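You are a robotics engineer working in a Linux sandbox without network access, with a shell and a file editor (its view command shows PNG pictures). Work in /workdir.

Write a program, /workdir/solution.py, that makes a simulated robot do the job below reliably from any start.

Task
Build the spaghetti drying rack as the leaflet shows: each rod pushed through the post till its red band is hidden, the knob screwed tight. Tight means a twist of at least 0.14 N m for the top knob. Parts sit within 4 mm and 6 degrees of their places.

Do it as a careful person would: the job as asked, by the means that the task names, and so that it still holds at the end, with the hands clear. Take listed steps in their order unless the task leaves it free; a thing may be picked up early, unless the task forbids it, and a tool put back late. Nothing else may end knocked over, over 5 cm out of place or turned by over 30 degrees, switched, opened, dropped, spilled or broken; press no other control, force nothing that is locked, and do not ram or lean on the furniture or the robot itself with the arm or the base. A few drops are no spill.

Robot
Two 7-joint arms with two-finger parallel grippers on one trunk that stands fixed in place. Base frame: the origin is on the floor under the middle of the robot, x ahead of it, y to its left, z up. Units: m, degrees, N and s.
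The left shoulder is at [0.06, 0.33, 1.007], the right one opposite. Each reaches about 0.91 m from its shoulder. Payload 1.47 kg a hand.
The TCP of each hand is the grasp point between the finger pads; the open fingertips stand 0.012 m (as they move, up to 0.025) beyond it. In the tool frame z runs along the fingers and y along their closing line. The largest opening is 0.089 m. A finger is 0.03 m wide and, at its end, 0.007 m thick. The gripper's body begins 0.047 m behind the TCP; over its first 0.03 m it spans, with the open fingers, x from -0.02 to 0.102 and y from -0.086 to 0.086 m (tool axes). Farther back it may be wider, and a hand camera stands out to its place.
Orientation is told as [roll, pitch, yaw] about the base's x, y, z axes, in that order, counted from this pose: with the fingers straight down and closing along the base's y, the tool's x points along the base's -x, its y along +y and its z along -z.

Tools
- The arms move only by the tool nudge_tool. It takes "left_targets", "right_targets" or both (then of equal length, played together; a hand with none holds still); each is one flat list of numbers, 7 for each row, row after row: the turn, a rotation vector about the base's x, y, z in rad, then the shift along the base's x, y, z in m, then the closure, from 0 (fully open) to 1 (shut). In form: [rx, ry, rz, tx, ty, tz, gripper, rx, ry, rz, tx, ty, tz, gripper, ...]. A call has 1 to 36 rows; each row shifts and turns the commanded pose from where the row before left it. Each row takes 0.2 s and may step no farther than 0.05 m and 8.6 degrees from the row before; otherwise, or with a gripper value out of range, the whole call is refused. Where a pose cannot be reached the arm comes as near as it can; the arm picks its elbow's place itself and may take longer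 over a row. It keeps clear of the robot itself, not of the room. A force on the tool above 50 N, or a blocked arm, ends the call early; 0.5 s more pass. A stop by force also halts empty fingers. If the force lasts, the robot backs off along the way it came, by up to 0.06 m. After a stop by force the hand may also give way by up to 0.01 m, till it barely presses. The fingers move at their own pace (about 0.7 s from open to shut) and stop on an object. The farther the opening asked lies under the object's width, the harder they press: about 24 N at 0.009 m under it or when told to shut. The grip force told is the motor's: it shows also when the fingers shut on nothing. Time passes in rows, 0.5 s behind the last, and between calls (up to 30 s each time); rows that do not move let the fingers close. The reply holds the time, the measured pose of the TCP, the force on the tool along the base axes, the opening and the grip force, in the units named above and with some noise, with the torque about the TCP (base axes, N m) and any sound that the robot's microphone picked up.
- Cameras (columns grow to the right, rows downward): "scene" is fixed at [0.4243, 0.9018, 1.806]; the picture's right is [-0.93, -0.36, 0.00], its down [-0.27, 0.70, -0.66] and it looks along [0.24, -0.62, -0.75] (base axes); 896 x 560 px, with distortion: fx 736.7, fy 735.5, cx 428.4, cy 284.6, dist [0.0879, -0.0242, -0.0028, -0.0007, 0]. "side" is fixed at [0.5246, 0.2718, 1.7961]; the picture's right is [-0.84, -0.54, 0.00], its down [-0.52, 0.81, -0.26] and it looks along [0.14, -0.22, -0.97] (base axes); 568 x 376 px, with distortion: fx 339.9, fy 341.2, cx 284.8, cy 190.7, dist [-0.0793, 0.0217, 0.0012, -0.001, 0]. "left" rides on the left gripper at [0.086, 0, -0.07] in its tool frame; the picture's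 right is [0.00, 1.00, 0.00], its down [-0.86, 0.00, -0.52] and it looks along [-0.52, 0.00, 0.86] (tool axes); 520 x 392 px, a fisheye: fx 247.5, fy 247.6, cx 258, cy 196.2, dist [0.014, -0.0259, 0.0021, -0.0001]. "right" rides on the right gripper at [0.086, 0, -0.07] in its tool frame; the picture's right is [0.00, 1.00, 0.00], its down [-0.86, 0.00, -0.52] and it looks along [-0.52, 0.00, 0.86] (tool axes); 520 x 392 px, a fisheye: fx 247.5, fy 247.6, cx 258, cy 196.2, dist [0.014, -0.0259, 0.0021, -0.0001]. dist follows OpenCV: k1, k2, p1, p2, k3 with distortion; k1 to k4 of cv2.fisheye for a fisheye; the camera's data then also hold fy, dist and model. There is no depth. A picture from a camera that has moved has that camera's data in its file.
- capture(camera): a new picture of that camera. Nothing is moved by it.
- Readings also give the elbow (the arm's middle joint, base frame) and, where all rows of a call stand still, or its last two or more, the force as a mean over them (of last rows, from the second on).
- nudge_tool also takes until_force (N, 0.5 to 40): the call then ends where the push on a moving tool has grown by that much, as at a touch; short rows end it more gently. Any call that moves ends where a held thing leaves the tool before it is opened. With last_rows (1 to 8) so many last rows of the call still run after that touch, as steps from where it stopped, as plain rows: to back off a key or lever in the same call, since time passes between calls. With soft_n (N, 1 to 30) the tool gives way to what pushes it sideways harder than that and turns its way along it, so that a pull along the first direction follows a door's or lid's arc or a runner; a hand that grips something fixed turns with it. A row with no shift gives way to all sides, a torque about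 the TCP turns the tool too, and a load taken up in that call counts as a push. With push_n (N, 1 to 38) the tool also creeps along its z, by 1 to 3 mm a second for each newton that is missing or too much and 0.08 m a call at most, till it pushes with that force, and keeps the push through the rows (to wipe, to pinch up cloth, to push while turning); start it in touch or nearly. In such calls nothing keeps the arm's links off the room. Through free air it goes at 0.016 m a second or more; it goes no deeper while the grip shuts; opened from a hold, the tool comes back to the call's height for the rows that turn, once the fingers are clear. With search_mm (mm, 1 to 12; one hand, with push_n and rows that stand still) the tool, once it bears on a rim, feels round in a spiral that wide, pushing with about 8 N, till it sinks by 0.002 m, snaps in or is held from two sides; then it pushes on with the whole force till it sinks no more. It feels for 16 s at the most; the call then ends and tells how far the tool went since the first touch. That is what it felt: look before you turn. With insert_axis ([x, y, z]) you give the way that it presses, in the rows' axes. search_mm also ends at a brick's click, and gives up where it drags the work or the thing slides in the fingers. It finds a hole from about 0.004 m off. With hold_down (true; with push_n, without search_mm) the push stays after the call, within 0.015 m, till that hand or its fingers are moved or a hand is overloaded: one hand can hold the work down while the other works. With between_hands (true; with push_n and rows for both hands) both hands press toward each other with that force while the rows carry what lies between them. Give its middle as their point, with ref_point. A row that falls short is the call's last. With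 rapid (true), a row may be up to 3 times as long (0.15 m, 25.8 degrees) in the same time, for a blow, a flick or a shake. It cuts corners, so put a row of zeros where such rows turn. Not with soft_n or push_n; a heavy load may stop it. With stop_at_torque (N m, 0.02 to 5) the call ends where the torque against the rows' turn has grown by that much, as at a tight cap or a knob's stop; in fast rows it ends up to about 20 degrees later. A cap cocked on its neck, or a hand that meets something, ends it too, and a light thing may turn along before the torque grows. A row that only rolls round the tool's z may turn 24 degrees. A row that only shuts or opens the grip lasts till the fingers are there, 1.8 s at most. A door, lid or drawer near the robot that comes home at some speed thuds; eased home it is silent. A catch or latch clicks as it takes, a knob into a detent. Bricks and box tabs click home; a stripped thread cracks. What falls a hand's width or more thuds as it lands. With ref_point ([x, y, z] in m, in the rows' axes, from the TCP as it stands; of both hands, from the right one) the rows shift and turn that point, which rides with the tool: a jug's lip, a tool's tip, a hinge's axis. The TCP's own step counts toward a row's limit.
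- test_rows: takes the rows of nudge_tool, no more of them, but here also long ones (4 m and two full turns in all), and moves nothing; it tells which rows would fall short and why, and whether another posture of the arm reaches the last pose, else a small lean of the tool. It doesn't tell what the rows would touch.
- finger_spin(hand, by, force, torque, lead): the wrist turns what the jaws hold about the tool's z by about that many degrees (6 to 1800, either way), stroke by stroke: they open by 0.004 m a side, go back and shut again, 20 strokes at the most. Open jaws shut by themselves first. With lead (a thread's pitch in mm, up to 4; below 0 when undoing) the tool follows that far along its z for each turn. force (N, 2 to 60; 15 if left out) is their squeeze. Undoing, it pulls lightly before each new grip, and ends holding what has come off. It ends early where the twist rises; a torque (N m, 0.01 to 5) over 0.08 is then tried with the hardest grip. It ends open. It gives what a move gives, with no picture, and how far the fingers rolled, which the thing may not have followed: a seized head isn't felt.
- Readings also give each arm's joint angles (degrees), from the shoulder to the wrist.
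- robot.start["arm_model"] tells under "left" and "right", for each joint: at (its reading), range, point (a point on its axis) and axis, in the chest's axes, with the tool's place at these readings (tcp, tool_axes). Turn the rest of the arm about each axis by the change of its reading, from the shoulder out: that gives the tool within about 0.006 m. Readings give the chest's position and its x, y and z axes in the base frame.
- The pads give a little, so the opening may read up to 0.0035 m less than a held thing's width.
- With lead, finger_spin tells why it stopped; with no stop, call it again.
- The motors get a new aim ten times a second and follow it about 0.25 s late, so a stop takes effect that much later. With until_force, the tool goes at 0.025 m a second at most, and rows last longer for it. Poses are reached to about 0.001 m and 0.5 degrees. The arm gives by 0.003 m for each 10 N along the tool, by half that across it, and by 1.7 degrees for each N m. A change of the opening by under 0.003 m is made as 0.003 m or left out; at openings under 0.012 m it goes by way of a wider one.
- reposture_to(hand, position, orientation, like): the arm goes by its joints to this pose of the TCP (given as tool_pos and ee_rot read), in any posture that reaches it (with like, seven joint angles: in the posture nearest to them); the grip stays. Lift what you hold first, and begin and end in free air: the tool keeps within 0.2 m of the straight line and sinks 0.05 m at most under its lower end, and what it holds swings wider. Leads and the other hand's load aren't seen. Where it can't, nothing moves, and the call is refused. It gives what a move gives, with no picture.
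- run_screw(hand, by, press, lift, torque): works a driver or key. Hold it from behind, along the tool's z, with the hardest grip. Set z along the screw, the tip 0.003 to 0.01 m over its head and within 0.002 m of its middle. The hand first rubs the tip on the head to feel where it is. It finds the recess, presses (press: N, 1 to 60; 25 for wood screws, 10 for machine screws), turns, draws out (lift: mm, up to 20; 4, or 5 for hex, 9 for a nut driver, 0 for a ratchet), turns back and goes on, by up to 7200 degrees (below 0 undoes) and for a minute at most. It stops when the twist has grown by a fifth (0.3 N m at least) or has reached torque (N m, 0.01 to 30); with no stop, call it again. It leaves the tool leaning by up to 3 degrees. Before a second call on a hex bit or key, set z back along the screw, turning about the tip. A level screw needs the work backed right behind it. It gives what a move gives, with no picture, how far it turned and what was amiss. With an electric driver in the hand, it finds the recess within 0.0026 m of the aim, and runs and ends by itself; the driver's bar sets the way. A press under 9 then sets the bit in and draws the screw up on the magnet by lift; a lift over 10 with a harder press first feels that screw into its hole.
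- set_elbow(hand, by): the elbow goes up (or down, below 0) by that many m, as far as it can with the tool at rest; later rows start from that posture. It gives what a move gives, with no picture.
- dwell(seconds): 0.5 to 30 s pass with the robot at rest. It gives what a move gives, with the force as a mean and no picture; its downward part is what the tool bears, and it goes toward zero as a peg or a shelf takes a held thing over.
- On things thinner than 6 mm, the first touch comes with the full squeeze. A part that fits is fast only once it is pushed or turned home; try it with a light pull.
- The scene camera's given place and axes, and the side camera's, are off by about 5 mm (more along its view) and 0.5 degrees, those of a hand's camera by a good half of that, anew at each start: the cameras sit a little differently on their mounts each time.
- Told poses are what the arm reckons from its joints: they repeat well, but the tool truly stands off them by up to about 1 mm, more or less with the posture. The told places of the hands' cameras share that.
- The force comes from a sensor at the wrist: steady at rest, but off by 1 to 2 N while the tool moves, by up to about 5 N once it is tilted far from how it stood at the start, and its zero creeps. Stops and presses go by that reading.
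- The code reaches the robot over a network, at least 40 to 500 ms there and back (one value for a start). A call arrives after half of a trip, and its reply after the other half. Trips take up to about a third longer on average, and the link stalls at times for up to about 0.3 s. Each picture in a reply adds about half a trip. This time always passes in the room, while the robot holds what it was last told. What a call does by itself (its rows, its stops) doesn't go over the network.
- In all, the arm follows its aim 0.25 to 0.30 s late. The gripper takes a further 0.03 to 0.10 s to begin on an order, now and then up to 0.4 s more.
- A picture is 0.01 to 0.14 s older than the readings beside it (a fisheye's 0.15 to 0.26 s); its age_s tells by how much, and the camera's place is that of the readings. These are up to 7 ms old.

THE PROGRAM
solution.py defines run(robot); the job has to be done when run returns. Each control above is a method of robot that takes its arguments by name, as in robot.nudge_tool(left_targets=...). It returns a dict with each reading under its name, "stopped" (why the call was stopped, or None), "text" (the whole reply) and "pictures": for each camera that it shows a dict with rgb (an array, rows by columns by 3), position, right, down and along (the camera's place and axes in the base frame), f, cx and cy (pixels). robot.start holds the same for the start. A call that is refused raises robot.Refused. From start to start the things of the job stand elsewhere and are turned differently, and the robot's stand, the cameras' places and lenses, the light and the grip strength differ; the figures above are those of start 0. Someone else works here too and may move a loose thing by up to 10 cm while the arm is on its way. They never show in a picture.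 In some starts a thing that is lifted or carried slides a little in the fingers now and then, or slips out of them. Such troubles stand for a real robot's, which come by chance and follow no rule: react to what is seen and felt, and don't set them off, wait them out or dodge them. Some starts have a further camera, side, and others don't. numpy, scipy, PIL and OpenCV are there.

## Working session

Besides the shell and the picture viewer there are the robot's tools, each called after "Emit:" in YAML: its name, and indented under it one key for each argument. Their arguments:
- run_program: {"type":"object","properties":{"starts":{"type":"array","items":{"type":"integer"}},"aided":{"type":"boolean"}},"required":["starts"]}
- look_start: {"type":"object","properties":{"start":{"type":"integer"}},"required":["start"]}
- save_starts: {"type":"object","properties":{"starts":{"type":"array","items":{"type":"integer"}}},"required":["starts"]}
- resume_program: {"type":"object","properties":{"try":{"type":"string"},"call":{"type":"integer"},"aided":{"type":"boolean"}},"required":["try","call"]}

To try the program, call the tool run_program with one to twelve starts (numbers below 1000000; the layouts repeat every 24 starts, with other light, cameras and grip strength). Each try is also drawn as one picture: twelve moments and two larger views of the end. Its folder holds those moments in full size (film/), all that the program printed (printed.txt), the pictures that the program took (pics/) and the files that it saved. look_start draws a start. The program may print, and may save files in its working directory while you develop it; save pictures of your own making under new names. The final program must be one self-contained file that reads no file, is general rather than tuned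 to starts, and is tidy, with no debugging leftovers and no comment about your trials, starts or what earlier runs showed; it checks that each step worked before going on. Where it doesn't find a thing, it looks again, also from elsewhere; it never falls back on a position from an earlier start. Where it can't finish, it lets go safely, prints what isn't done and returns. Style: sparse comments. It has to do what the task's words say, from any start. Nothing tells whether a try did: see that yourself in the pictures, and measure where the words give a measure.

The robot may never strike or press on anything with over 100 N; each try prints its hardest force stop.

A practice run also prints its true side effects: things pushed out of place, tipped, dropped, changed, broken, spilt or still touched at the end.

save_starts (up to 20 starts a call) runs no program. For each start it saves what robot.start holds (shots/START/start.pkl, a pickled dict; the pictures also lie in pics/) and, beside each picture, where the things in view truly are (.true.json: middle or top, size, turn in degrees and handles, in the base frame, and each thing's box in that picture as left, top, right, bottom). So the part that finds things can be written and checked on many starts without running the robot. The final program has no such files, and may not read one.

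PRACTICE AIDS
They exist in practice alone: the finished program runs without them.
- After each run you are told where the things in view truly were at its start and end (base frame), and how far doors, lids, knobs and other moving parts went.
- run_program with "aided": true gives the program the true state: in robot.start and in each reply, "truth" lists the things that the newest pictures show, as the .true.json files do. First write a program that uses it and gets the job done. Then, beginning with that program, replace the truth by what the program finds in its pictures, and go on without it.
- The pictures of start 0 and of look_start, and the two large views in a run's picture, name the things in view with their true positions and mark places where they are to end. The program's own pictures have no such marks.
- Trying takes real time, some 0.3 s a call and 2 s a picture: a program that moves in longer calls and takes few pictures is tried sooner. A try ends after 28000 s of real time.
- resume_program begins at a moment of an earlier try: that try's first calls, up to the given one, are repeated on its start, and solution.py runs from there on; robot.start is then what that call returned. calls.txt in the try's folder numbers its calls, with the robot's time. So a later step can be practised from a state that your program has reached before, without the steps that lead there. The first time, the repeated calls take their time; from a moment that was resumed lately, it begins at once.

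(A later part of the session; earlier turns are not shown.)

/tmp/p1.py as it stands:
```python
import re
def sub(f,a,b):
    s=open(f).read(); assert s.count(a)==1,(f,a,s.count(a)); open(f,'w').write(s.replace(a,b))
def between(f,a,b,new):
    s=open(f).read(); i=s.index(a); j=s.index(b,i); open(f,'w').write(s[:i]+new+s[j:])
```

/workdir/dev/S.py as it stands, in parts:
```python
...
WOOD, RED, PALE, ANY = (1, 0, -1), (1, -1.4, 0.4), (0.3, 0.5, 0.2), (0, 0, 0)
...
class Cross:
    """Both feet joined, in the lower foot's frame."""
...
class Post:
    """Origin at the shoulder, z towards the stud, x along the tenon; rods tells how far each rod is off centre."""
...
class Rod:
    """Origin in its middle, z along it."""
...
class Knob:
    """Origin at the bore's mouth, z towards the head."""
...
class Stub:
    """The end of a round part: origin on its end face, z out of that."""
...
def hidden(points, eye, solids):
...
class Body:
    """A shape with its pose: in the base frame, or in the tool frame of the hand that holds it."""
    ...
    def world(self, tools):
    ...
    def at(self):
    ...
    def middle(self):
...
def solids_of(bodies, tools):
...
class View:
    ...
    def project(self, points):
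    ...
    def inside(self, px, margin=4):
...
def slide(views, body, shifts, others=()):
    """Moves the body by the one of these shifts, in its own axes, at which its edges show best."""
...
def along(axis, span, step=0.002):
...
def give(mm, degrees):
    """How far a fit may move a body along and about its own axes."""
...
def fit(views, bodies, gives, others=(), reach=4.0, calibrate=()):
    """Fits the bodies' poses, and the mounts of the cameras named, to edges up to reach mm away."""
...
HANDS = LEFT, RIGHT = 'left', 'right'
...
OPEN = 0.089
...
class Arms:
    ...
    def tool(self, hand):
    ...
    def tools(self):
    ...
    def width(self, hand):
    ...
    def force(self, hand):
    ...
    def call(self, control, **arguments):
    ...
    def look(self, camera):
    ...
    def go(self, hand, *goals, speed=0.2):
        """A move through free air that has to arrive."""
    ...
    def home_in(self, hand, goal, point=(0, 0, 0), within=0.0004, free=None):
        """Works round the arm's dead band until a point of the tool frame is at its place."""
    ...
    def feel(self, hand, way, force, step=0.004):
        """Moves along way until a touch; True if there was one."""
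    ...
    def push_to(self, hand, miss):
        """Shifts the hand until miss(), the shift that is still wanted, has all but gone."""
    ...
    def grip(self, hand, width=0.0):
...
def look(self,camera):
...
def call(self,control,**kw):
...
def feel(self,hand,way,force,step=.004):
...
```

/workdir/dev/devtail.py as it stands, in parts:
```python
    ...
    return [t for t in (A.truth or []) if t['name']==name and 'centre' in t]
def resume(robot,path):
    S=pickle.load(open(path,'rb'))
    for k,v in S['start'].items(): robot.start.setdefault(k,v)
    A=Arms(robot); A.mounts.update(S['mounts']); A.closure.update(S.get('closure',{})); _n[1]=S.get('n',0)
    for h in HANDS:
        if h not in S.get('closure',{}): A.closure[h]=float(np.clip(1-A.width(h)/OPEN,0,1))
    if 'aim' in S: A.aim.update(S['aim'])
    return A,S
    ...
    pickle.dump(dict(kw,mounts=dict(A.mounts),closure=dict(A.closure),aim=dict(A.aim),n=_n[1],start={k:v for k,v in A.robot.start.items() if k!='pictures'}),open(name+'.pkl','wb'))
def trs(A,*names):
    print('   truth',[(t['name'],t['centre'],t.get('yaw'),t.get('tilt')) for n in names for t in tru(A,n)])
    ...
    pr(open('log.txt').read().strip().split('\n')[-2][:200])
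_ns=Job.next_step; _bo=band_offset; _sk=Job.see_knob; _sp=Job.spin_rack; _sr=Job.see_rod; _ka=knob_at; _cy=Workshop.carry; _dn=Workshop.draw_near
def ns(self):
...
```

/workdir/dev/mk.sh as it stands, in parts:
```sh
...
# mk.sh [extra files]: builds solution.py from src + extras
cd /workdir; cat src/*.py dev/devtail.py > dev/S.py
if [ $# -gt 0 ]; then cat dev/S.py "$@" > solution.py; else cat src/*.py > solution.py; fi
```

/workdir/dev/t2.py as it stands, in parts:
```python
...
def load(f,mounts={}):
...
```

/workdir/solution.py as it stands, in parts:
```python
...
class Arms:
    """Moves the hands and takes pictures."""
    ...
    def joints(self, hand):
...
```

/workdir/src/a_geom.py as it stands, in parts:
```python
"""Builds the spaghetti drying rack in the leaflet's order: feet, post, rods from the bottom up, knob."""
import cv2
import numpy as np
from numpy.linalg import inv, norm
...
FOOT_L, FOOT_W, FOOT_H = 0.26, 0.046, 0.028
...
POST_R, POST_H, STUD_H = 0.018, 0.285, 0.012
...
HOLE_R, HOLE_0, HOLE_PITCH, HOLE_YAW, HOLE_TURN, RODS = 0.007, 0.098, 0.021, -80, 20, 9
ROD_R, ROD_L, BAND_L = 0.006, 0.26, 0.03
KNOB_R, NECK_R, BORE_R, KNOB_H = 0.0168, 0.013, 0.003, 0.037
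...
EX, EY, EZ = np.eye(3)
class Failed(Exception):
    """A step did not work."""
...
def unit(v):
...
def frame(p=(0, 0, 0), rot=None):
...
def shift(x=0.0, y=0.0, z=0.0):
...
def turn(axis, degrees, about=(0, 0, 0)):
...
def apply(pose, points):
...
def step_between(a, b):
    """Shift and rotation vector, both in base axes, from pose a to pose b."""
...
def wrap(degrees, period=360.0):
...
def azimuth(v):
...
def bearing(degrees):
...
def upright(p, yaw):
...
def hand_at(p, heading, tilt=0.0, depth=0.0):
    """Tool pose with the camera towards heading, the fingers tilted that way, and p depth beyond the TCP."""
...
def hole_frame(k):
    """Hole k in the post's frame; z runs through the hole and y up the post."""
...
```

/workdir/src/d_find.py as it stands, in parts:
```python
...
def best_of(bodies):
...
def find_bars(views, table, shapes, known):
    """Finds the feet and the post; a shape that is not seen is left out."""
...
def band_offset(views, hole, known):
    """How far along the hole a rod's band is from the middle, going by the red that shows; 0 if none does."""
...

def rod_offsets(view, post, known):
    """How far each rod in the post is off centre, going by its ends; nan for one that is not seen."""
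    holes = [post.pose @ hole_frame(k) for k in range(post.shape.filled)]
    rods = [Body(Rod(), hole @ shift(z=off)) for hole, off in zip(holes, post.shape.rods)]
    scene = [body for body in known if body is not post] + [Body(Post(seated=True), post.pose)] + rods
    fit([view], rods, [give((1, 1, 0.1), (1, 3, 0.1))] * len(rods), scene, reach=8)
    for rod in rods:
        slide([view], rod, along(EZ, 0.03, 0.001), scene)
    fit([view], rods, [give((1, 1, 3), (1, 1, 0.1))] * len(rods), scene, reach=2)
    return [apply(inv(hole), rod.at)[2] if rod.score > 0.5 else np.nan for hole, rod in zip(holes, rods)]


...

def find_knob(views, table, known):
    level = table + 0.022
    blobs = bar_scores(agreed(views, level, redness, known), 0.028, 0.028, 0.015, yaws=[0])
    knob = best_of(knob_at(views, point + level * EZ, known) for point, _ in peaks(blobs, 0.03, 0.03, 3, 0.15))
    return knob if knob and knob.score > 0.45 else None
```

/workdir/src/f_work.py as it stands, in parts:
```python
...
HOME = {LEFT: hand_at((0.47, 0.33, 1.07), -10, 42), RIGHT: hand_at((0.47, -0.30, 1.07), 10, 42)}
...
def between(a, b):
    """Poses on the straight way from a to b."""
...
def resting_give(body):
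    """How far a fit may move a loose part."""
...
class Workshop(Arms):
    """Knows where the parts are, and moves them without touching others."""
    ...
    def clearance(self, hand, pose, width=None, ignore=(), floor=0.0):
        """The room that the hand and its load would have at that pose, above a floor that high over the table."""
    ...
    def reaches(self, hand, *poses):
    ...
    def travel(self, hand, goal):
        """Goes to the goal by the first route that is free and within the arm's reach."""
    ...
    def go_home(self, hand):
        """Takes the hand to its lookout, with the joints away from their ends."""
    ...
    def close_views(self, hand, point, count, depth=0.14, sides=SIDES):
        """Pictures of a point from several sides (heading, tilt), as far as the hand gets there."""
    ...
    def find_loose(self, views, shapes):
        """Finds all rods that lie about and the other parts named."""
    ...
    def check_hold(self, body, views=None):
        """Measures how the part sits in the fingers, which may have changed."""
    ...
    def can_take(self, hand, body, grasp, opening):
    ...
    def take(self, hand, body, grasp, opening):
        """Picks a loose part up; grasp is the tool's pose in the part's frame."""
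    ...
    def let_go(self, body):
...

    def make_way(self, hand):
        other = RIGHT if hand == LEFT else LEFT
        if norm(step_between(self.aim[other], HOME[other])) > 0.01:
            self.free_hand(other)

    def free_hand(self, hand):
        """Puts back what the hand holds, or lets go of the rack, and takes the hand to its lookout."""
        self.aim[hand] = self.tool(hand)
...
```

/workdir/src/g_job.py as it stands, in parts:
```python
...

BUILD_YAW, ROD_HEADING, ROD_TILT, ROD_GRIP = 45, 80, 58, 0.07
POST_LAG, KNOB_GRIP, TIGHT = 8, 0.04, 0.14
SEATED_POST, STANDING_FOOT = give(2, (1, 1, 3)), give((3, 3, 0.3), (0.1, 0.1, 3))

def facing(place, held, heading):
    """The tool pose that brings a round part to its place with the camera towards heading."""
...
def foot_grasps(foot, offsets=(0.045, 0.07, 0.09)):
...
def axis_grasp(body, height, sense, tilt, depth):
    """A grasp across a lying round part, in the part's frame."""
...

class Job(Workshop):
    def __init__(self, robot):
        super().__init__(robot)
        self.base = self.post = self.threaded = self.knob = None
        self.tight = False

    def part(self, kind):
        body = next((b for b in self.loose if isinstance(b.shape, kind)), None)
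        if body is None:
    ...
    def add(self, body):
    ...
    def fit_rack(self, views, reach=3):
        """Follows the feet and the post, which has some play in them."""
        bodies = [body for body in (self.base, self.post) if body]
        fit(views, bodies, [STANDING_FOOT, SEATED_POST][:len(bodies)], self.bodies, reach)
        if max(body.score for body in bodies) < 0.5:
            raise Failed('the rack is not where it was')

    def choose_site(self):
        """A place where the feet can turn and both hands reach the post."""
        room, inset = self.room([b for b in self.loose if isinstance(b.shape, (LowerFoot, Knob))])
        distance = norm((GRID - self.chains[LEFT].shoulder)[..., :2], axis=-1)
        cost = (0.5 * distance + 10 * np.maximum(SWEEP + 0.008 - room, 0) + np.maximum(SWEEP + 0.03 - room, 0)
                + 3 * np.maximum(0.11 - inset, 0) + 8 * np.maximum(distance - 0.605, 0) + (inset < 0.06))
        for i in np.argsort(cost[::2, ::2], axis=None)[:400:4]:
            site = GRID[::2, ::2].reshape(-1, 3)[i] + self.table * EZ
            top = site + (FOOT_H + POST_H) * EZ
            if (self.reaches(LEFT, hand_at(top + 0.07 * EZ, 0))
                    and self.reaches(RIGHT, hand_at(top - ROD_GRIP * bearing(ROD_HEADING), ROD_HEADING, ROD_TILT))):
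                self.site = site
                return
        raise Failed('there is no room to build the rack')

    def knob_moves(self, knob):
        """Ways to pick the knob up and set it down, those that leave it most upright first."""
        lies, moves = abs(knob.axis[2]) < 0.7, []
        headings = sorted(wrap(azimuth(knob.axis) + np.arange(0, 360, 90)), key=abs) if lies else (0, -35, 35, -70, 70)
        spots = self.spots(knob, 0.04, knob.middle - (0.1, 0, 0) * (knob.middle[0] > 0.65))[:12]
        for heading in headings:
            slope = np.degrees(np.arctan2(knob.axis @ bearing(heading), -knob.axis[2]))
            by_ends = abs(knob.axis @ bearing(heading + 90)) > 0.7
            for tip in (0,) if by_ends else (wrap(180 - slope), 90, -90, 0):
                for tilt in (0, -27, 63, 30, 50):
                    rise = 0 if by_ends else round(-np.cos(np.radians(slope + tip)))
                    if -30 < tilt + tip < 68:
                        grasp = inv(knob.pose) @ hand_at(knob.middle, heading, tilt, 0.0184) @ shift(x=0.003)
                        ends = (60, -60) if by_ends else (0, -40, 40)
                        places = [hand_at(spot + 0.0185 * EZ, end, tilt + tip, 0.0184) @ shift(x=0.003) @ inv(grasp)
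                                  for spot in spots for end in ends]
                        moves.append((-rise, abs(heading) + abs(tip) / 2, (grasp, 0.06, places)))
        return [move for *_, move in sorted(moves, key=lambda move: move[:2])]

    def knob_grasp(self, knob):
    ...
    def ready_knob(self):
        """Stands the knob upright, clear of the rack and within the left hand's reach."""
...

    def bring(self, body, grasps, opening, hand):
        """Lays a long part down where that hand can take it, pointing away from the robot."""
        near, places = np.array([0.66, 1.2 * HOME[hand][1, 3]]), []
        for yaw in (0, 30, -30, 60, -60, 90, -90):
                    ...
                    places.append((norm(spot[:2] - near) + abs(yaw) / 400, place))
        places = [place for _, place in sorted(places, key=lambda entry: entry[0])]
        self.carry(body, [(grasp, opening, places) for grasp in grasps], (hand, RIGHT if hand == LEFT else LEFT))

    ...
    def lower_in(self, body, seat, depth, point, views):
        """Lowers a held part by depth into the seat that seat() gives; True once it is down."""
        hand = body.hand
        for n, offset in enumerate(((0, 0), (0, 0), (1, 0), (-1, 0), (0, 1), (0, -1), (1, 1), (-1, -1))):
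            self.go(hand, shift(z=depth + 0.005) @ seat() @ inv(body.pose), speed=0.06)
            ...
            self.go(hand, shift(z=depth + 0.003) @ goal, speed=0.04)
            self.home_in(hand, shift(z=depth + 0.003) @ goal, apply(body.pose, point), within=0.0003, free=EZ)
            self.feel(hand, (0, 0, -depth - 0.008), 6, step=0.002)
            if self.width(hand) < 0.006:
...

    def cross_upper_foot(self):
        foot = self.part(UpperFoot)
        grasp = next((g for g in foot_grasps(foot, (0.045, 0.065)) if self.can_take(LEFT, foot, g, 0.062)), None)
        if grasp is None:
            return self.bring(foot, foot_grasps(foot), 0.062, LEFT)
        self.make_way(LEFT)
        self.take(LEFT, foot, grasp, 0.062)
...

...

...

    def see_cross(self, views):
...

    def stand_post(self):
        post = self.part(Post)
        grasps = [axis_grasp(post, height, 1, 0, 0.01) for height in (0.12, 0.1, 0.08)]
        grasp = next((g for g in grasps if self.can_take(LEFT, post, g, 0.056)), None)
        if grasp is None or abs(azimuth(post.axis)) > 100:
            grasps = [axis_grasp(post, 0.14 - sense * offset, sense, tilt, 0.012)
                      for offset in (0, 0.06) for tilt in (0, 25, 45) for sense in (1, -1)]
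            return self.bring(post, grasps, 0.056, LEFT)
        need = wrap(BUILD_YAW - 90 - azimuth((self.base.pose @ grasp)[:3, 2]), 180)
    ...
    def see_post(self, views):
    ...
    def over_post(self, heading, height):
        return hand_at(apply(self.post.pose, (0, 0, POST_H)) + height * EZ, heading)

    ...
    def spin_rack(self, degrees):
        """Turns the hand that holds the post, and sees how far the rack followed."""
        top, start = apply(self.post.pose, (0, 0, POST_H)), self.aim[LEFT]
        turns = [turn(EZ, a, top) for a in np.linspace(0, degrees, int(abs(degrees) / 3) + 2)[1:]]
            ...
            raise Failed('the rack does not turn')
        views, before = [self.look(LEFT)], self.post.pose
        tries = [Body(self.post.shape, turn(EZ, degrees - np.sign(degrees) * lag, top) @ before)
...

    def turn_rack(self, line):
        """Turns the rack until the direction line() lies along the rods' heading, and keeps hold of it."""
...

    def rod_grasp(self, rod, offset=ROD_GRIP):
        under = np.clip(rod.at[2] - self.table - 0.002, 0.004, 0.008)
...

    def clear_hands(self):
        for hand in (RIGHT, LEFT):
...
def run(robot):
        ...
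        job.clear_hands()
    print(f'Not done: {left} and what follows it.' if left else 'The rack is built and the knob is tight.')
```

```bash
cd /workdir; cp -r src /tmp/src_before_e4; cat > /tmp/e4.py <<'E'
exec(open('/tmp/p1.py').read())
D,G,F='src/d_find.py','src/g_job.py','src/f_work.py'
between(D,'def rod_offsets(','def find_knob(','''def threaded_rods(view, post, known):
    """The rods in the post as this view shows them; None for one of which no end is seen."""
    rods = [Body(Rod(), post.pose @ hole_frame(k) @ shift(y=ROD_R - HOLE_R, z=off))
            for k, off in enumerate(post.shape.rods)]
    scene = [body for body in known if body is not post] + [Body(Post(seated=True), post.pose)] + rods
    fit([view], rods, [give((1, 0.3, 0.1), (0.3, 3, 0.1))] * len(rods), scene, reach=8)
    for rod in rods:
        slide([view], rod, along(EZ, 0.03, 0.001), scene)
    fit([view], rods, [give((1, 0.3, 3), (0.3, 1, 0.1))] * len(rods), scene, reach=2)

    def seen(rod):
        ends = apply(rod.pose, [(0, ROD_R, s * (ROD_L / 2 + d)) for s in (-1, 1) for d in (-0.004, 0.004)])
        free = ~hidden(ends, view.pose[:3, 3], view.solids + solids_of(scene, view.tools))
        return rod.score > 0.5 and (free & view.inside(view.project(ends))).reshape(2, 2).all(1).any()

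    return [rod if seen(rod) else None for rod in rods]


def stud_offset(view, post, knob, known):
    """The way from the knob's mouth to the stud's tip; only its part across the sight is sure."""
    top = Body(Stub(POST_R, 0.04, WOOD), post.pose @ shift(z=POST_H))
    neck = Body(Stub(NECK_R, 0.013, RED), knob.world(view.tools) @ turn(EX, 180))
    fit([view], [top, neck], [give(2, 0.3)] * 2, known, reach=3)
    return apply(top.pose, STUD_H * EZ) - neck.at


''')
sub('src/a_geom.py','import cv2\n','from itertools import islice\n\nimport cv2\n')
sub(G,'''BUILD_YAW, ROD_HEADING, ROD_TILT, ROD_GRIP = 45, 80, 58, 0.07
POST_LAG, KNOB_GRIP, TIGHT = 8, 0.04, 0.14
''','''BUILD_YAW, ROD_HEADING, POST_LAG, KNOB_GRIP, TIGHT = 45, 80, 8, 0.04, 0.14
ROD_GRASPS = (0.07, 58), (0.09, 58), (0.05, 62), (0.1, 45)
ABOVE = (0, 25), (-45, 22), (45, 22), (-20, 12), (20, 35), (-80, 25)
RING = (0, 0), (0, 0), (1, 0), (-1, 0), (0, 1), (0, -1), (1, 1), (-1, -1), (1, -1), (-1, 1)
''')
sub(G,'''        self.base = self.post = self.threaded = self.knob = None
        self.tight = False
''','''        self.base = self.post = self.knob = None
        self.tight, self.checks_due = False, 0
''')
between(G,'''        if max(body.score for body in bodies) < 0.5:''','    def choose_site','''        if min(body.score for body in bodies) < 0.4:
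            raise Failed('the rack is not where it was')
        if self.post:
            play = wrap(azimuth(self.post.pose[:3, 0]) - azimuth(self.base.axis), 90)
            if self.post.shape.filled == RODS or abs(play) > 7:
                self.post.pose = self.post.pose @ turn(EZ, -play)

    def post_top(self):
        return apply(self.post.pose, POST_H * EZ)

''')
sub(G,'''            if (self.reaches(LEFT, hand_at(top + 0.07 * EZ, 0))
                    and self.reaches(RIGHT, hand_at(top - ROD_GRIP * bearing(ROD_HEADING), ROD_HEADING, ROD_TILT))):
''','''            threading = hand_at(top - offset * bearing(ROD_HEADING), ROD_HEADING, tilt)
            if self.reaches(LEFT, hand_at(top + 0.07 * EZ, 0)) and self.reaches(RIGHT, threading):
''')
sub(G,'''        for i in np.argsort(cost[::2, ::2], axis=None)[:400:4]:''','''        offset, tilt = ROD_GRASPS[0]
        for i in np.argsort(cost[::2, ::2], axis=None)[:400:4]:''')
sub(G,'knob.middle - (0.1, 0, 0) * (knob.middle[0] > 0.65)','knob.middle - 0.1 * EX * (knob.middle[0] > 0.65)')
sub(G,'''    def bring(self, body, grasps, opening, hand):
        """Lays a long part down where that hand can take it, pointing away from the robot."""''','''    def bring(self, body, grasps, opening, hand, wanted):
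        """Lays a long part down at a place where wanted() finds a grasp on it for that hand."""''')
sub(G,'''        places = [place for _, place in sorted(places, key=lambda entry: entry[0])]
''','''        places.sort(key=lambda entry: entry[0])
        places = list(islice((place for _, place in places if wanted(Body(body.shape, place)) is not None), 12))
''')
sub(G,'''        for n, offset in enumerate(((0, 0), (0, 0), (1, 0), (-1, 0), (0, 1), (0, -1), (1, 1), (-1, -1))):''','''        for offset in RING:''')
sub(G,'''into the seat that seat() gives; True once it is down."""''','''into the seat that seat() gives."""''')
sub(G,'within=0.0003, free=EZ)\n            self.feel(hand','within=0.0003, free=-EZ)\n            self.feel(hand')
sub(G,'''    def cross_upper_foot(self):
        foot = self.part(UpperFoot)
        grasp = next((g for g in foot_grasps(foot, (0.045, 0.065)) if self.can_take(LEFT, foot, g, 0.062)), None)
        if grasp is None:
            return self.bring(foot, foot_grasps(foot), 0.062, LEFT)
''','''    def upper_foot_grasp(self, foot):
        return next((g for g in foot_grasps(foot, (0.045, 0.065)) if self.can_take(LEFT, foot, g, 0.062)), None)

    def cross_upper_foot(self):
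        foot = self.part(UpperFoot)
        grasp = self.upper_foot_grasp(foot)
        if grasp is None:
            return self.bring(foot, foot_grasps(foot), 0.062, LEFT, self.upper_foot_grasp)
''')
sub(G,'''    def stand_post(self):
        post = self.part(Post)
        grasps = [axis_grasp(post, height, 1, 0, 0.01) for height in (0.12, 0.1, 0.08)]
        grasp = next((g for g in grasps if self.can_take(LEFT, post, g, 0.056)), None)
        if grasp is None or abs(azimuth(post.axis)) > 100:
''','''    def post_grasp(self, post):
        grasps = [axis_grasp(post, height, 1, 0, 0.01) for height in (0.12, 0.1, 0.08) if abs(azimuth(post.axis)) < 100]
        return next((grasp for grasp in grasps if self.can_take(LEFT, post, grasp, 0.056)), None)

    def stand_post(self):
        post = self.part(Post)
        grasp = self.post_grasp(post)
        if grasp is None:
''')
sub(G,'return self.bring(post, grasps, 0.056, LEFT)','return self.bring(post, grasps, 0.056, LEFT, self.post_grasp)')
sub(G,'return hand_at(apply(self.post.pose, (0, 0, POST_H)) + height * EZ, heading)','return hand_at(self.post_top() + height * EZ, heading)')
sub(G,'top, start = apply(self.post.pose, (0, 0, POST_H)), self.aim[LEFT]','top, start = self.post_top(), self.aim[LEFT]')
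between(G,'        views, before = [self.look(LEFT)], self.post.pose','    def turn_rack','''        views, lags = [self.look(LEFT)], np.sign(degrees) * np.arange(0, min(abs(degrees) + 3, 29), 4)
        for body, centre, other in ((self.post, top, self.base), (self.base, self.base.at, self.post)):
            tries = [Body(body.shape, turn(EZ, degrees - lag, centre) @ body.pose) for lag in lags]
            for trial in tries:
                fit(views, [trial], [SEATED_POST if body is self.post else STANDING_FOOT], [other], reach=4)
            body.pose = best_of(tries).pose
        self.fit_rack(views)

''')
between(G,'    def rod_grasp(self','    def clear_hands','''    def rod_grasp(self, rod):
        """A grasp from behind by which the right hand can take a loose rod and push it into the next hole."""
        if rod.axis @ bearing(20) < 0:
            rod.pose = rod.pose @ turn(EY, 180)
        hole, under = self.hole(self.post.shape.filled), np.clip(rod.at[2] - self.table - 0.0025, 0.003, 0.008)
        for offset, tilt in ROD_GRASPS:
            grasp = axis_grasp(rod, -offset, 1, tilt, corner_depth(tilt, under))
            if (self.can_take(RIGHT, rod, grasp, 0.02) and self.reaches(RIGHT, hole @ grasp)
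                    and self.clearance(RIGHT, hole @ grasp, 0.02) > 0.002):
                return grasp
        return None

    def push_rod(self):
        k, rods = self.post.shape.filled, [b for b in self.loose if isinstance(b.shape, Rod)]
        if not rods:
            raise Failed('no loose rod is in sight')
        self.turn_rack(lambda: self.hole(k)[:3, 2])
        for rod in sorted(rods, key=lambda rod: -rod.at[1]):
            grasp = self.rod_grasp(rod)
            if grasp is not None:
                self.take(RIGHT, rod, grasp, 0.02)
                return self.thread_rod(rod)
        rod = max(rods, key=lambda rod: rod.at[2] - 0.05 * rod.at[0])
        grasps = [axis_grasp(rod, -sense * offset, sense, tilt, corner_depth(tilt, 0.0035))
                  for offset in (0, 0.05, 0.1) for tilt in (0, 30, 50) for sense in (1, -1)]
        self.bring(rod, grasps, 0.02, RIGHT, self.rod_grasp)

    def sight_rod(self, rod, reach):
        view = self.look(RIGHT)
        self.check_hold(rod, [view])
        self.fit_rack([view], reach)

    def thread_rod(self, rod):
        """Brings a held rod's tip into the lowest empty hole, and slides it on from there."""
        k, entry = self.post.shape.filled, ROD_L / 2 + POST_R

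        def short_by(distance, offset=(0, 0)):
            return self.hole(k) @ shift(*np.multiply(offset, 0.002), -distance) @ inv(rod.pose)

        self.travel(RIGHT, short_by(entry + 0.03))
        self.sight_rod(rod, 4)
        for offset in RING[:6]:
            self.go(RIGHT, short_by(entry + 0.006), speed=0.06)
            self.sight_rod(rod, 2)
            way, start = self.hole(k)[:3, 2], short_by(entry + 0.004, offset)
            self.go(RIGHT, start, speed=0.04)
            self.home_in(RIGHT, start, apply(rod.pose, (0, 0, ROD_L / 2)), within=0.0006, free=way)
            idle = self.force(RIGHT)
            self.feel(RIGHT, way * 0.016, 4, step=0.002)
            if (self.tool(RIGHT) - start)[:3, 3] @ way > 0.011 and self.slide_rod(rod, idle):
                return self.leave_rod(rod)
            self.go(RIGHT, frame(way * ((start - self.tool(RIGHT))[:3, 3] @ way)) @ self.tool(RIGHT), speed=0.05)
        raise Failed('the rod does not go into its hole')

    def slide_rod(self, rod, idle):
        """Slides a held rod along its hole until the band is in the post; idle is the force read in free air."""
        k = self.post.shape.filled
        way = self.hole(k)[:3, 2]

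        def left():
            return (self.hole(k) - rod.world(self.tools()))[:3, 3] @ way

        for _ in range(3):
            stuck = self.feel(RIGHT, way * (left() - 0.016), 12, step=0.005)
            if self.width(RIGHT) < 0.006:
                raise Failed('the rod slipped out')
            across = np.cross(way, np.cross(self.force(RIGHT) - idle, way))
            if norm(across) > 2:
                self.move(RIGHT, frame(unit(across) * min(0.0003 * norm(across), 0.0015)) @ self.aim[RIGHT])
            if not stuck:
                break
        else:
            return False
        try:
            self.sight_rod(rod, 2)
        finally:
            self.push_to(RIGHT, lambda: way * left())
            self.let_go(rod)
        return True

    def leave_rod(self, rod):
        """Takes the right hand off a rod that is in the post, and looks whether red shows."""
        rods = self.post.shape.rods
        way = self.hole(len(rods))[:3, 2]
        self.loose.remove(rod)
        self.post.shape = Post(rods + [0.0], seated=True)
        self.go(RIGHT, frame(-0.03 * way + 0.04 * EZ) @ self.aim[RIGHT], speed=0.08)
        self.checks_due = 2
        views = [self.look(hand) for hand in HANDS]
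        self.fit_rack(views)
        off = band_offset(views, self.post.pose @ hole_frame(len(rods)), [Body(Post(rods, True), self.post.pose)])
        self.post.shape = Post(rods + [off], seated=True)
        if not off and len(rods) + 1 < RODS:
            self.checks_due = 0
        self.go(RIGHT, frame(-0.08 * way) @ self.aim[RIGHT])
        self.go_home(RIGHT)

    def see_rod(self, views):
        """Looks for a rod in the lowest empty hole."""
        hole = self.post.pose @ hole_frame(self.post.shape.filled)
        rod = Body(Rod(), hole @ shift(z=band_offset(views, hole, [self.post])))
        fit(views, [rod], [give((1, 1, 2), (2, 2, 0.1))], self.bodies)
        if rod.score > 0.5:
            self.post.shape = Post(self.post.shape.rods + [apply(inv(hole), rod.at)[2]], seated=True)
            self.checks_due = 2

    def measure_rods(self):
        """Sees from above how far each rod is off centre."""
        for hand in (RIGHT, LEFT):
            self.rest(hand)
        found = [[] for _ in self.post.shape.rods]
        for view in self.close_views(LEFT, self.post_top() - 0.1 * EZ, 3, depth=0.2, sides=ABOVE):
            self.fit_rack([view], reach=4)
            for k, rod in enumerate(threaded_rods(view, self.post, self.bodies)):
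                found[k] += [apply(inv(self.post.pose @ hole_frame(k)), rod.at)[2]] if rod else []
        self.go_home(LEFT)
        if not all(found):
            raise Failed('not all rods are seen in the post')
        self.post.shape = Post([np.median(offsets) for offsets in found], seated=True)

    def centre_rod(self, k, attempt):
        """Takes a rod that is in the post by one end and slides it to the middle."""
        rods = self.post.shape.rods
        rod = Body(Rod(), self.post.pose @ hole_frame(k) @ shift(z=rods[k]))

        def end_grasp(sense, back=0.0):
            return rod.pose @ axis_grasp(rod, -sense * (ROD_L / 2 - 0.012 + back), sense, 58, corner_depth(58, 0.009))

        def awkward(hand, sense):
            return abs(wrap(azimuth(sense * rod.axis) + 50 * np.sign(HOME[hand][1, 3])))

        ways = [(hand, sense) for hand in HANDS for sense in (1, -1)
                if awkward(hand, sense) < 75 and self.clearance(hand, end_grasp(sense), 0.026) > 0.002
                and self.reaches(hand, end_grasp(sense), end_grasp(sense, 0.06))]
        if not ways:
            raise Failed(f'rod {k + 1} is out of reach')
        hand, sense = sorted(ways, key=lambda way: awkward(*way))[attempt % len(ways)]
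        self.grip(hand, 0.026)
        self.travel(hand, end_grasp(sense, 0.06))
        view = self.look(hand)
        self.fit_rack([view], reach=4)
        rod.pose = self.post.pose @ hole_frame(k) @ shift(z=rods[k])
        seen = threaded_rods(view, self.post, self.bodies)[k]
        if seen:
            rod.pose = seen.pose @ shift(z=apply(inv(seen.pose), rod.at)[2])
        way = sense * rod.axis
        self.go(hand, end_grasp(sense, 0.04), speed=0.06)
        if self.feel(hand, 0.04 * way, 3) or not Rod.grips[0] < self.grip(hand) < Rod.grips[1]:
            raise Failed(f'the fingers missed rod {k + 1}')
        goal = self.tool(hand)[:3, 3] - rods[k] * rod.axis
        self.push_to(hand, lambda: way * ((goal - self.tool(hand)[:3, 3]) @ way))
        self.grip(hand, 0.026)
        self.post.shape = Post(rods[:k] + [0.0] + rods[k + 1:], seated=True)
        self.go(hand, frame(-0.06 * way) @ self.aim[hand], speed=0.06)
        self.free_hand(hand)

    def centre_rods(self):
        self.checks_due -= 1
        for attempt, slack in enumerate((0.0022, 0.0025, 0.003, 0.003)):
            self.measure_rods()
            crooked = [k for k, off in enumerate(self.post.shape.rods) if abs(off) > slack]
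            if not crooked:
                self.checks_due = 0
                return
            for k in crooked if attempt < 3 else ():
                self.centre_rod(k, attempt // 2 + 1 - self.checks_due)
        raise Failed('a rod stays off centre')

    def side_view(self):
        """The right hand's pose with its camera level with the post's top."""
        return hand_at(self.post_top() - 0.25 * bearing(ROD_HEADING), ROD_HEADING, 100) @ shift(-0.086, 0, 0.07)

    def way_to_stud(self, knob):
        """The way from the held knob's mouth to the stud's tip, seen from above and from the side."""
        views = [self.look(hand) for hand in HANDS]
        self.check_hold(knob, views)
        self.fit_rack(views)
        above, beside = (stud_offset(view, self.post, knob, self.bodies) for view in views)
        first, second = (unit(np.cross(EZ, self.post_top() - view.pose[:3, 3])) for view in views)
        return np.linalg.solve([first, second, EZ], [above @ first, beside @ second, beside[2]])

    def set_knob(self):
        knob = self.ready_knob()
        self.make_way(LEFT)
        self.take(LEFT, knob, self.knob_grasp(knob), 0.056)
        self.travel(LEFT, facing(self.post.pose @ shift(z=POST_H + STUD_H + 0.018), knob.pose, 0))
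        self.travel(RIGHT, self.side_view())
        self.way_to_stud(knob)
        self.go(LEFT, facing(self.post.pose @ shift(z=POST_H + STUD_H + 0.005), knob.pose, 0), speed=0.05)
        for offset in RING:
            for _ in range(4):
                miss = self.way_to_stud(knob) + (*np.multiply(offset, 0.0008), 0.003)
                if norm(miss[:2]) < 0.0003:
                    break
                self.aim[LEFT] = shift(z=miss[2]) @ self.aim[LEFT]
                self.home_in(LEFT, frame(miss) @ self.tool(LEFT), knob.at, within=0.0002, free=-EZ)
            self.feel(LEFT, (0, 0, miss[2] - 0.012), 4, step=0.002)
            if self.way_to_stud(knob)[2] > 0.003:
                self.let_go(knob)
                self.knob = self.add(knob)
                return
            self.go(LEFT, shift(z=0.004) @ self.tool(LEFT), speed=0.04)
        raise Failed('the knob does not go on its stud')

    def hold_feet(self):
        """Takes the end of a foot with the right hand, so that the rack cannot turn; gives the way back."""
        def hold(arm):
            heading = azimuth(self.base.axis) + arm
            return hand_at(self.base.at - 0.118 * bearing(heading) + 0.021 * EZ, heading, 66, 0.018)

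        for arm in sorted((0, 90, 180, 270), key=lambda arm: abs(wrap(azimuth(self.base.axis) + arm - 65))):
            if self.clearance(RIGHT, hold(arm), 0.07) > 0.002 and self.reaches(RIGHT, hold(arm)):
                back = frame(0.004 * EZ - 0.06 * bearing(azimuth(self.base.axis) + arm))
                self.grip(RIGHT, 0.07)
                self.travel(RIGHT, shift(z=0.03) @ back @ hold(arm))
                self.fit_rack([self.look(hand) for hand in HANDS])
                self.go(RIGHT, back @ hold(arm), hold(arm), speed=0.08)
                if not Cross.grips[0] < self.grip(RIGHT) < Cross.grips[1]:
                    raise Failed('the fingers missed the foot')
                return back
        raise Failed('the feet are out of reach')

    def tighten_knob(self):
        height = self.knob.at[2] - self.post_top()[2] + KNOB_GRIP
        if norm(self.aim[LEFT][:3, 3] - self.over_post(0, height)[:3, 3]) > 0.01:
            self.grip(LEFT, 0.06)
            self.travel(LEFT, self.over_post(0, height + 0.04))
        back = self.hold_feet()
        self.fit_rack([self.look(LEFT)])
        for _ in range(8):
            self.go(LEFT, self.over_post(azimuth(self.aim[LEFT][:3, 0]), max(height, KNOB_GRIP)), speed=0.04)
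            self.call('finger_spin', hand=LEFT, by=720, lead=1.0, torque=1.5 * TIGHT)
            self.aim[LEFT], self.closure[LEFT] = self.tool(LEFT), 1 - self.width(LEFT) / OPEN
            height, twisted = self.aim[LEFT][2, 3] - self.post_top()[2], 'rose to the torque' in self.text
            if twisted:
                break
        self.grip(LEFT, 0.056)
        self.grip(RIGHT, 0.07)
        self.go(RIGHT, back @ self.aim[RIGHT], speed=0.08)
        self.go(LEFT, self.over_post(azimuth(self.aim[LEFT][:3, 0]), height + 0.04), speed=0.08)
        self.travel(RIGHT, self.side_view())
        views = [self.look(hand) for hand in HANDS]
        self.fit_rack(views)
        self.see_knob(views)
        if not (twisted and self.knob and stud_offset(views[1], self.post, self.knob, self.bodies)[2] > STUD_H - 0.002):
            raise Failed('the knob is not screwed down')
        self.tight, self.checks_due = True, 2

    def see_knob(self, views):
        """Looks for the knob on the stud."""
        if self.knob:
            self.built.remove(self.knob)
        knob = Body(Knob(), self.post.pose @ shift(z=POST_H + 0.003))
        fit(views, [knob], [give((2, 2, 5), (2, 2, 0.1))], self.bodies, reach=5)
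        self.knob = self.add(knob) if knob.score > 0.5 else None

    def survey(self, thorough):
        """Finds out afresh how far the rack is built and where the other parts lie."""
        views = [self.look(camera) for camera in (*HANDS, 'scene')]
        if thorough:
            for hand in HANDS:
                views += self.close_views(hand, np.array([0.68, HOME[hand][1, 3], self.table]), 2, depth=0.22)
                self.go_home(hand)
        self.loose = []
        if self.base:
            self.find_rack(views)
        if self.base and isinstance(self.base.shape, LowerFoot):
            self.see_cross(views)
        elif self.base and not self.post:
            self.see_post(views)
        elif self.post and self.post.shape.filled < RODS:
            self.see_rod(views)
        elif self.post:
            self.see_knob(views)
        done = (self.base, self.base and isinstance(self.base.shape, Cross), self.post, self.knob)
        self.find_loose(views, [kind() for kind, built in zip((LowerFoot, UpperFoot, Post, Knob), done) if not built])
        for reach in (8, 3) if self.loose else ():
            fit(views, self.loose, [2 * resting_give(body) for body in self.loose], self.built, reach)

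    def sees_rack(self, views):
        poses = [body.pose for body in self.built]
        try:
            self.fit_rack(views, reach=8)
        except Failed:
            for body, pose in zip(self.built, poses):
                body.pose = pose
            return False
        return True

    def find_rack(self, views):
        """Finds what is built again, also where it has been shifted or has come apart."""
        if self.sees_rack(views):
            return
        found = isinstance(self.base.shape, Cross) and find_bars(views, self.table, [self.base.shape], [])
        if found:
            turned = wrap(azimuth(found[0].axis) - azimuth(self.base.axis), 90 if self.post else 180)
            move = frame((found[0].at - self.base.at) * (1, 1, 0)) @ turn(EZ, turned, self.base.at)
            for body in self.built:
                body.pose = move @ body.pose
            self.site = self.base.at
        if self.post:
            seat = upright(self.base.at + FOOT_H * EZ, azimuth(self.post.pose[:3, 0]))
            self.post.pose = seat
        if self.sees_rack(views) or self.post and self.post.shape.filled:
            return
        self.base, self.post = self.base if found else None, None
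        self.built = [self.base] if found else []

    def next_step(self):
        if self.bare is None:
            return 'finding the parts', self.first_look
        if not self.base:
            return 'the lower foot', self.lay_lower_foot
        if isinstance(self.base.shape, LowerFoot):
            return 'the upper foot', self.cross_upper_foot
        if not self.post:
            return 'the post', self.stand_post
        if self.checks_due:
            return f'centring the rods up to rod {self.post.shape.filled}', self.centre_rods
        if self.post.shape.filled < RODS:
            return f'rod {self.post.shape.filled + 1}', self.push_rod
        if not self.knob:
            return 'the knob', self.set_knob
        return ('tightening the knob', self.tighten_knob) if not self.tight else (None, None)

''')
sub(G,'''            seat = upright(self.base.at + FOOT_H * EZ, azimuth(self.post.pose[:3, 0]))
            self.post.pose = seat
''','''            self.post.pose = upright(self.base.at + FOOT_H * EZ, azimuth(self.post.pose[:3, 0]))
''')
sub(G,'''class Job(Workshop):''','''def corner_depth(tilt, under):
    """The depth of a tilted grasp at which the fingers' lowest corner is that far under the point taken."""
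    return 0.025 + (0.015 * np.sin(np.radians(tilt)) - under) / np.cos(np.radians(tilt))


class Job(Workshop):''')
sub(G,'''    print(f'Not done: {left} and what follows it.' if left else 'The rack is built and the knob is tight.')''',
'''    crooked = [k + 1 for k, off in enumerate(job.post.shape.rods if job.post else ()) if abs(off) > 0.003]
    if crooked:
        print(f'Not done: rods {crooked} are off centre.')
    if left:
        print(f'Not done: {left} and what follows it.')
    if not left and not crooked:
        print('The rack is built and the knob is tight.')''')
sub(F,'''    def make_way(self, hand):
        other = RIGHT if hand == LEFT else LEFT
        if norm(step_between(self.aim[other], HOME[other])) > 0.01:
            self.free_hand(other)
''','''    def make_way(self, hand):
        self.rest(RIGHT if hand == LEFT else LEFT)

    def rest(self, hand):
        if norm(step_between(self.aim[hand], HOME[hand])) > 0.01 or self.closure[hand]:
            self.free_hand(hand)
''')
E
python3 /tmp/e4.py && awk 'length>120{print FILENAME":"FNR}' src/*.py; python3 -m pyflakes --version 2>/dev/null; grep -n "carry(" src/*.py
```

```text
src/f_work.py:255:    def carry(self, body, options, hands=HANDS):
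src/g_job.py:124:            self.carry(knob, self.knob_moves(knob), (hand, RIGHT if hand == LEFT else LEFT))
src/g_job.py:139:        self.carry(body, [(grasp, opening, places) for grasp in grasps], (hand, RIGHT if hand == LEFT else LEFT))
src/g_job.py:152:        hand = self.carry(foot, options)
```

```bash
cd /workdir; cat > /tmp/e5.py <<'E'
exec(open('/tmp/p1.py').read())
D,G,F='src/d_find.py','src/g_job.py','src/f_work.py'
sub(G,'''                self.aim[LEFT] = shift(z=miss[2]) @ self.aim[LEFT]
''','')
sub(G,'(*np.multiply(offset, 0.0008), 0.003)','(*np.multiply(offset, 0.0008), 0)')
sub(G,'miss[2] - 0.012), 4','miss[2] - 0.009), 4')
sub(G,'(ROD_L / 2 - 0.012 + back)','(ROD_L / 2 - 0.03 + back)')
T='dev/devtail.py'
s=open(T).read(); i=s.index('_ns=Job.next_step'); s=s[:i]+'''_ns=Job.next_step; _bo=band_offset; _sp=Job.spin_rack; _ka=knob_at; _dn=Workshop.draw_near; _so=stud_offset; _mr=Job.measure_rods; _gh=Workshop.go_home; _rp=Arms.repose; _cr=Job.centre_rod; _br=Job.bring; _tr=threaded_rods
def pack(b): return b and (type(b.shape).__name__, getattr(b.shape,'rods',None), getattr(b.shape,'seated',None), b.pose, b.hand)
def unpack(t): return t and Body(Post(t[1],t[2]) if t[0]=='Post' else globals()[t[0]](), t[3], t[4])
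KEEP='mounts aim closure came_from table bare site tight checks_due'.split()
def ns(self):
    r=_ns(self); print('STEP',r[0],self.reading['time_s'],'call',_n[1])
    if self.bare is not None:
        pickle.dump(dict({k:getattr(self,k) for k in KEEP},loose=[pack(b) for b in self.loose],rack=[pack(b) for b in (self.base,self.post,self.knob)],start={k:v for k,v in self.robot.start.items() if k not in('pictures','truth')}),open(f"s{self.reading['time_s']:.0f}.pkl",'wb'))
    return r
def restore(robot,path):
    S=pickle.load(open(path,'rb')); now=dict(robot.start)
    for k,v in S['start'].items(): robot.start.setdefault(k,v)
    J=Job(robot)
    for k in KEEP: setattr(J,k,S[k])
    J.loose=[unpack(t) for t in S['loose']]; J.base,J.post,J.knob=[unpack(t) for t in S['rack']]; J.built=[b for b in (J.base,J.post,J.knob) if b]
    return J
def true_offs(J):
    T=[t for t in J.truth or [] if 'centre' in t]; p=[t for t in T if t['name']=='rack post']; o=[]
    for k in range(J.post.shape.filled if p else 0):
        h=J.post.pose@hole_frame(k); c=[np.array(t['centre']) for t in T if t['name']=='drying rod' and abs(t['centre'][2]-h[2,3])<.009]
        o.append(round(float((c[0]-p[0]['centre']-J.post.axis*(h[2,3]-p[0]['centre'][2]))@h[:3,2]*1e3),1) if c else None)
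    return o
def band_offset(*a):
    r=_bo(*a); print(f'  band {r*1e3:.0f}'); return r
def stud_offset(view,*a):
    r=_so(view,*a); print(f'    stud {view.camera} {np.round(r*1e3,1)}'); return r
def threaded_rods(view,post,known):
    r=_tr(view,post,known); print(f'    v{view.n} rods',*[f'{apply(inv(post.pose@hole_frame(k)),b.at)[2]*1e3:.1f}' if b else '-' for k,b in enumerate(r)]); return r
def mr(self):
    try: _mr(self)
    finally: print('  offs',np.round(np.array(self.post.shape.rods)*1e3,1),'true',true_offs(self))
def cr(self,k,a):
    print('  centre',k+1); _cr(self,k,a)
def sp(self,d):
    a=azimuth(self.post.pose[:3,0])
    try: _sp(self,d)
    finally: print(f'  spin {d:.0f} -> {wrap(azimuth(self.post.pose[:3,0])-a):.0f}; hand {azimuth(self.aim[LEFT][:3,0]):.0f}')
def knob_at(*a):
    r=_ka(*a); print(f'  knob_at {r.score:.2f} mid {np.round(r.middle,3)} axis {np.round(r.axis,2)}'); return r
def dn(self,body):
    print('  draw_near',body.shape.name,np.round(body.middle,3)); return _dn(self,body)
def br(self,body,*a):
    print('  bring',body.shape.name,np.round(body.middle,3),round(azimuth(body.axis))); return _br(self,body,*a)
def rp(self,hand,goal):
    j=self.joints(hand); r=_rp(self,hand,goal); print('  repose',hand,r,j.astype(int).tolist(),self.joints(hand).astype(int).tolist()); return r
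Job.next_step=ns; Job.spin_rack=sp; Workshop.draw_near=dn; Job.measure_rods=mr; Job.centre_rod=cr; Job.bring=br; Arms.repose=rp
'''
i=s.index('def resume(robot'); j=s.index('def trs('); s=s[:i]+s[j:]
open(T,'w').write(s)
E
python3 /tmp/e5.py; sh dev/mk.sh dev/empty.py; python3 - <<'E'
import ast,builtins,sys
src=open('/workdir/solution.py').read(); t=ast.parse(src)
defined=set(dir(builtins))
for n in ast.walk(t):
    if isinstance(n,(ast.FunctionDef,ast.ClassDef)): defined.add(n.name)
    elif isinstance(n,ast.Name) and not isinstance(n.ctx,ast.Load): defined.add(n.id)
    elif isinstance(n,ast.arg): defined.add(n.arg)
    elif isinstance(n,ast.alias): defined.add((n.asname or n.name).split('.')[0])
    elif isinstance(n,ast.ExceptHandler) and n.name: defined.add(n.name)
print({n.id for n in ast.walk(t) if isinstance(n,ast.Name)}-defined)
attrs={n.attr for n in ast.walk(t) if isinstance(n,ast.Attribute) and not isinstance(n.ctx,ast.Load)}
print({n.attr for n in ast.walk(t) if isinstance(n,ast.Attribute) and isinstance(n.value,ast.Name) and n.value.id=='self'}-defined-attrs)
E
cat dev/tr.sh
```

```text
set()
set()
#!/bin/sh
# tr.sh run [width]: trouble lines of a batch
for d in runs/$1_*; do echo "== $d $(tail -1 $d/log.txt)"; grep -nE "^Trouble|^Clearing|^Looking|Error|\[call|draw_near|rise|band -?[1-9]" $d/log.txt | sed -e 's/; the commanded pose is now the measured one//' -e 's/approached as far as the arm can//' -e 's/(1 is at the shoulder)//' -e 's/nudge_tool //' | cut -c1-${2:-150} | head -${3:-14}; done
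```

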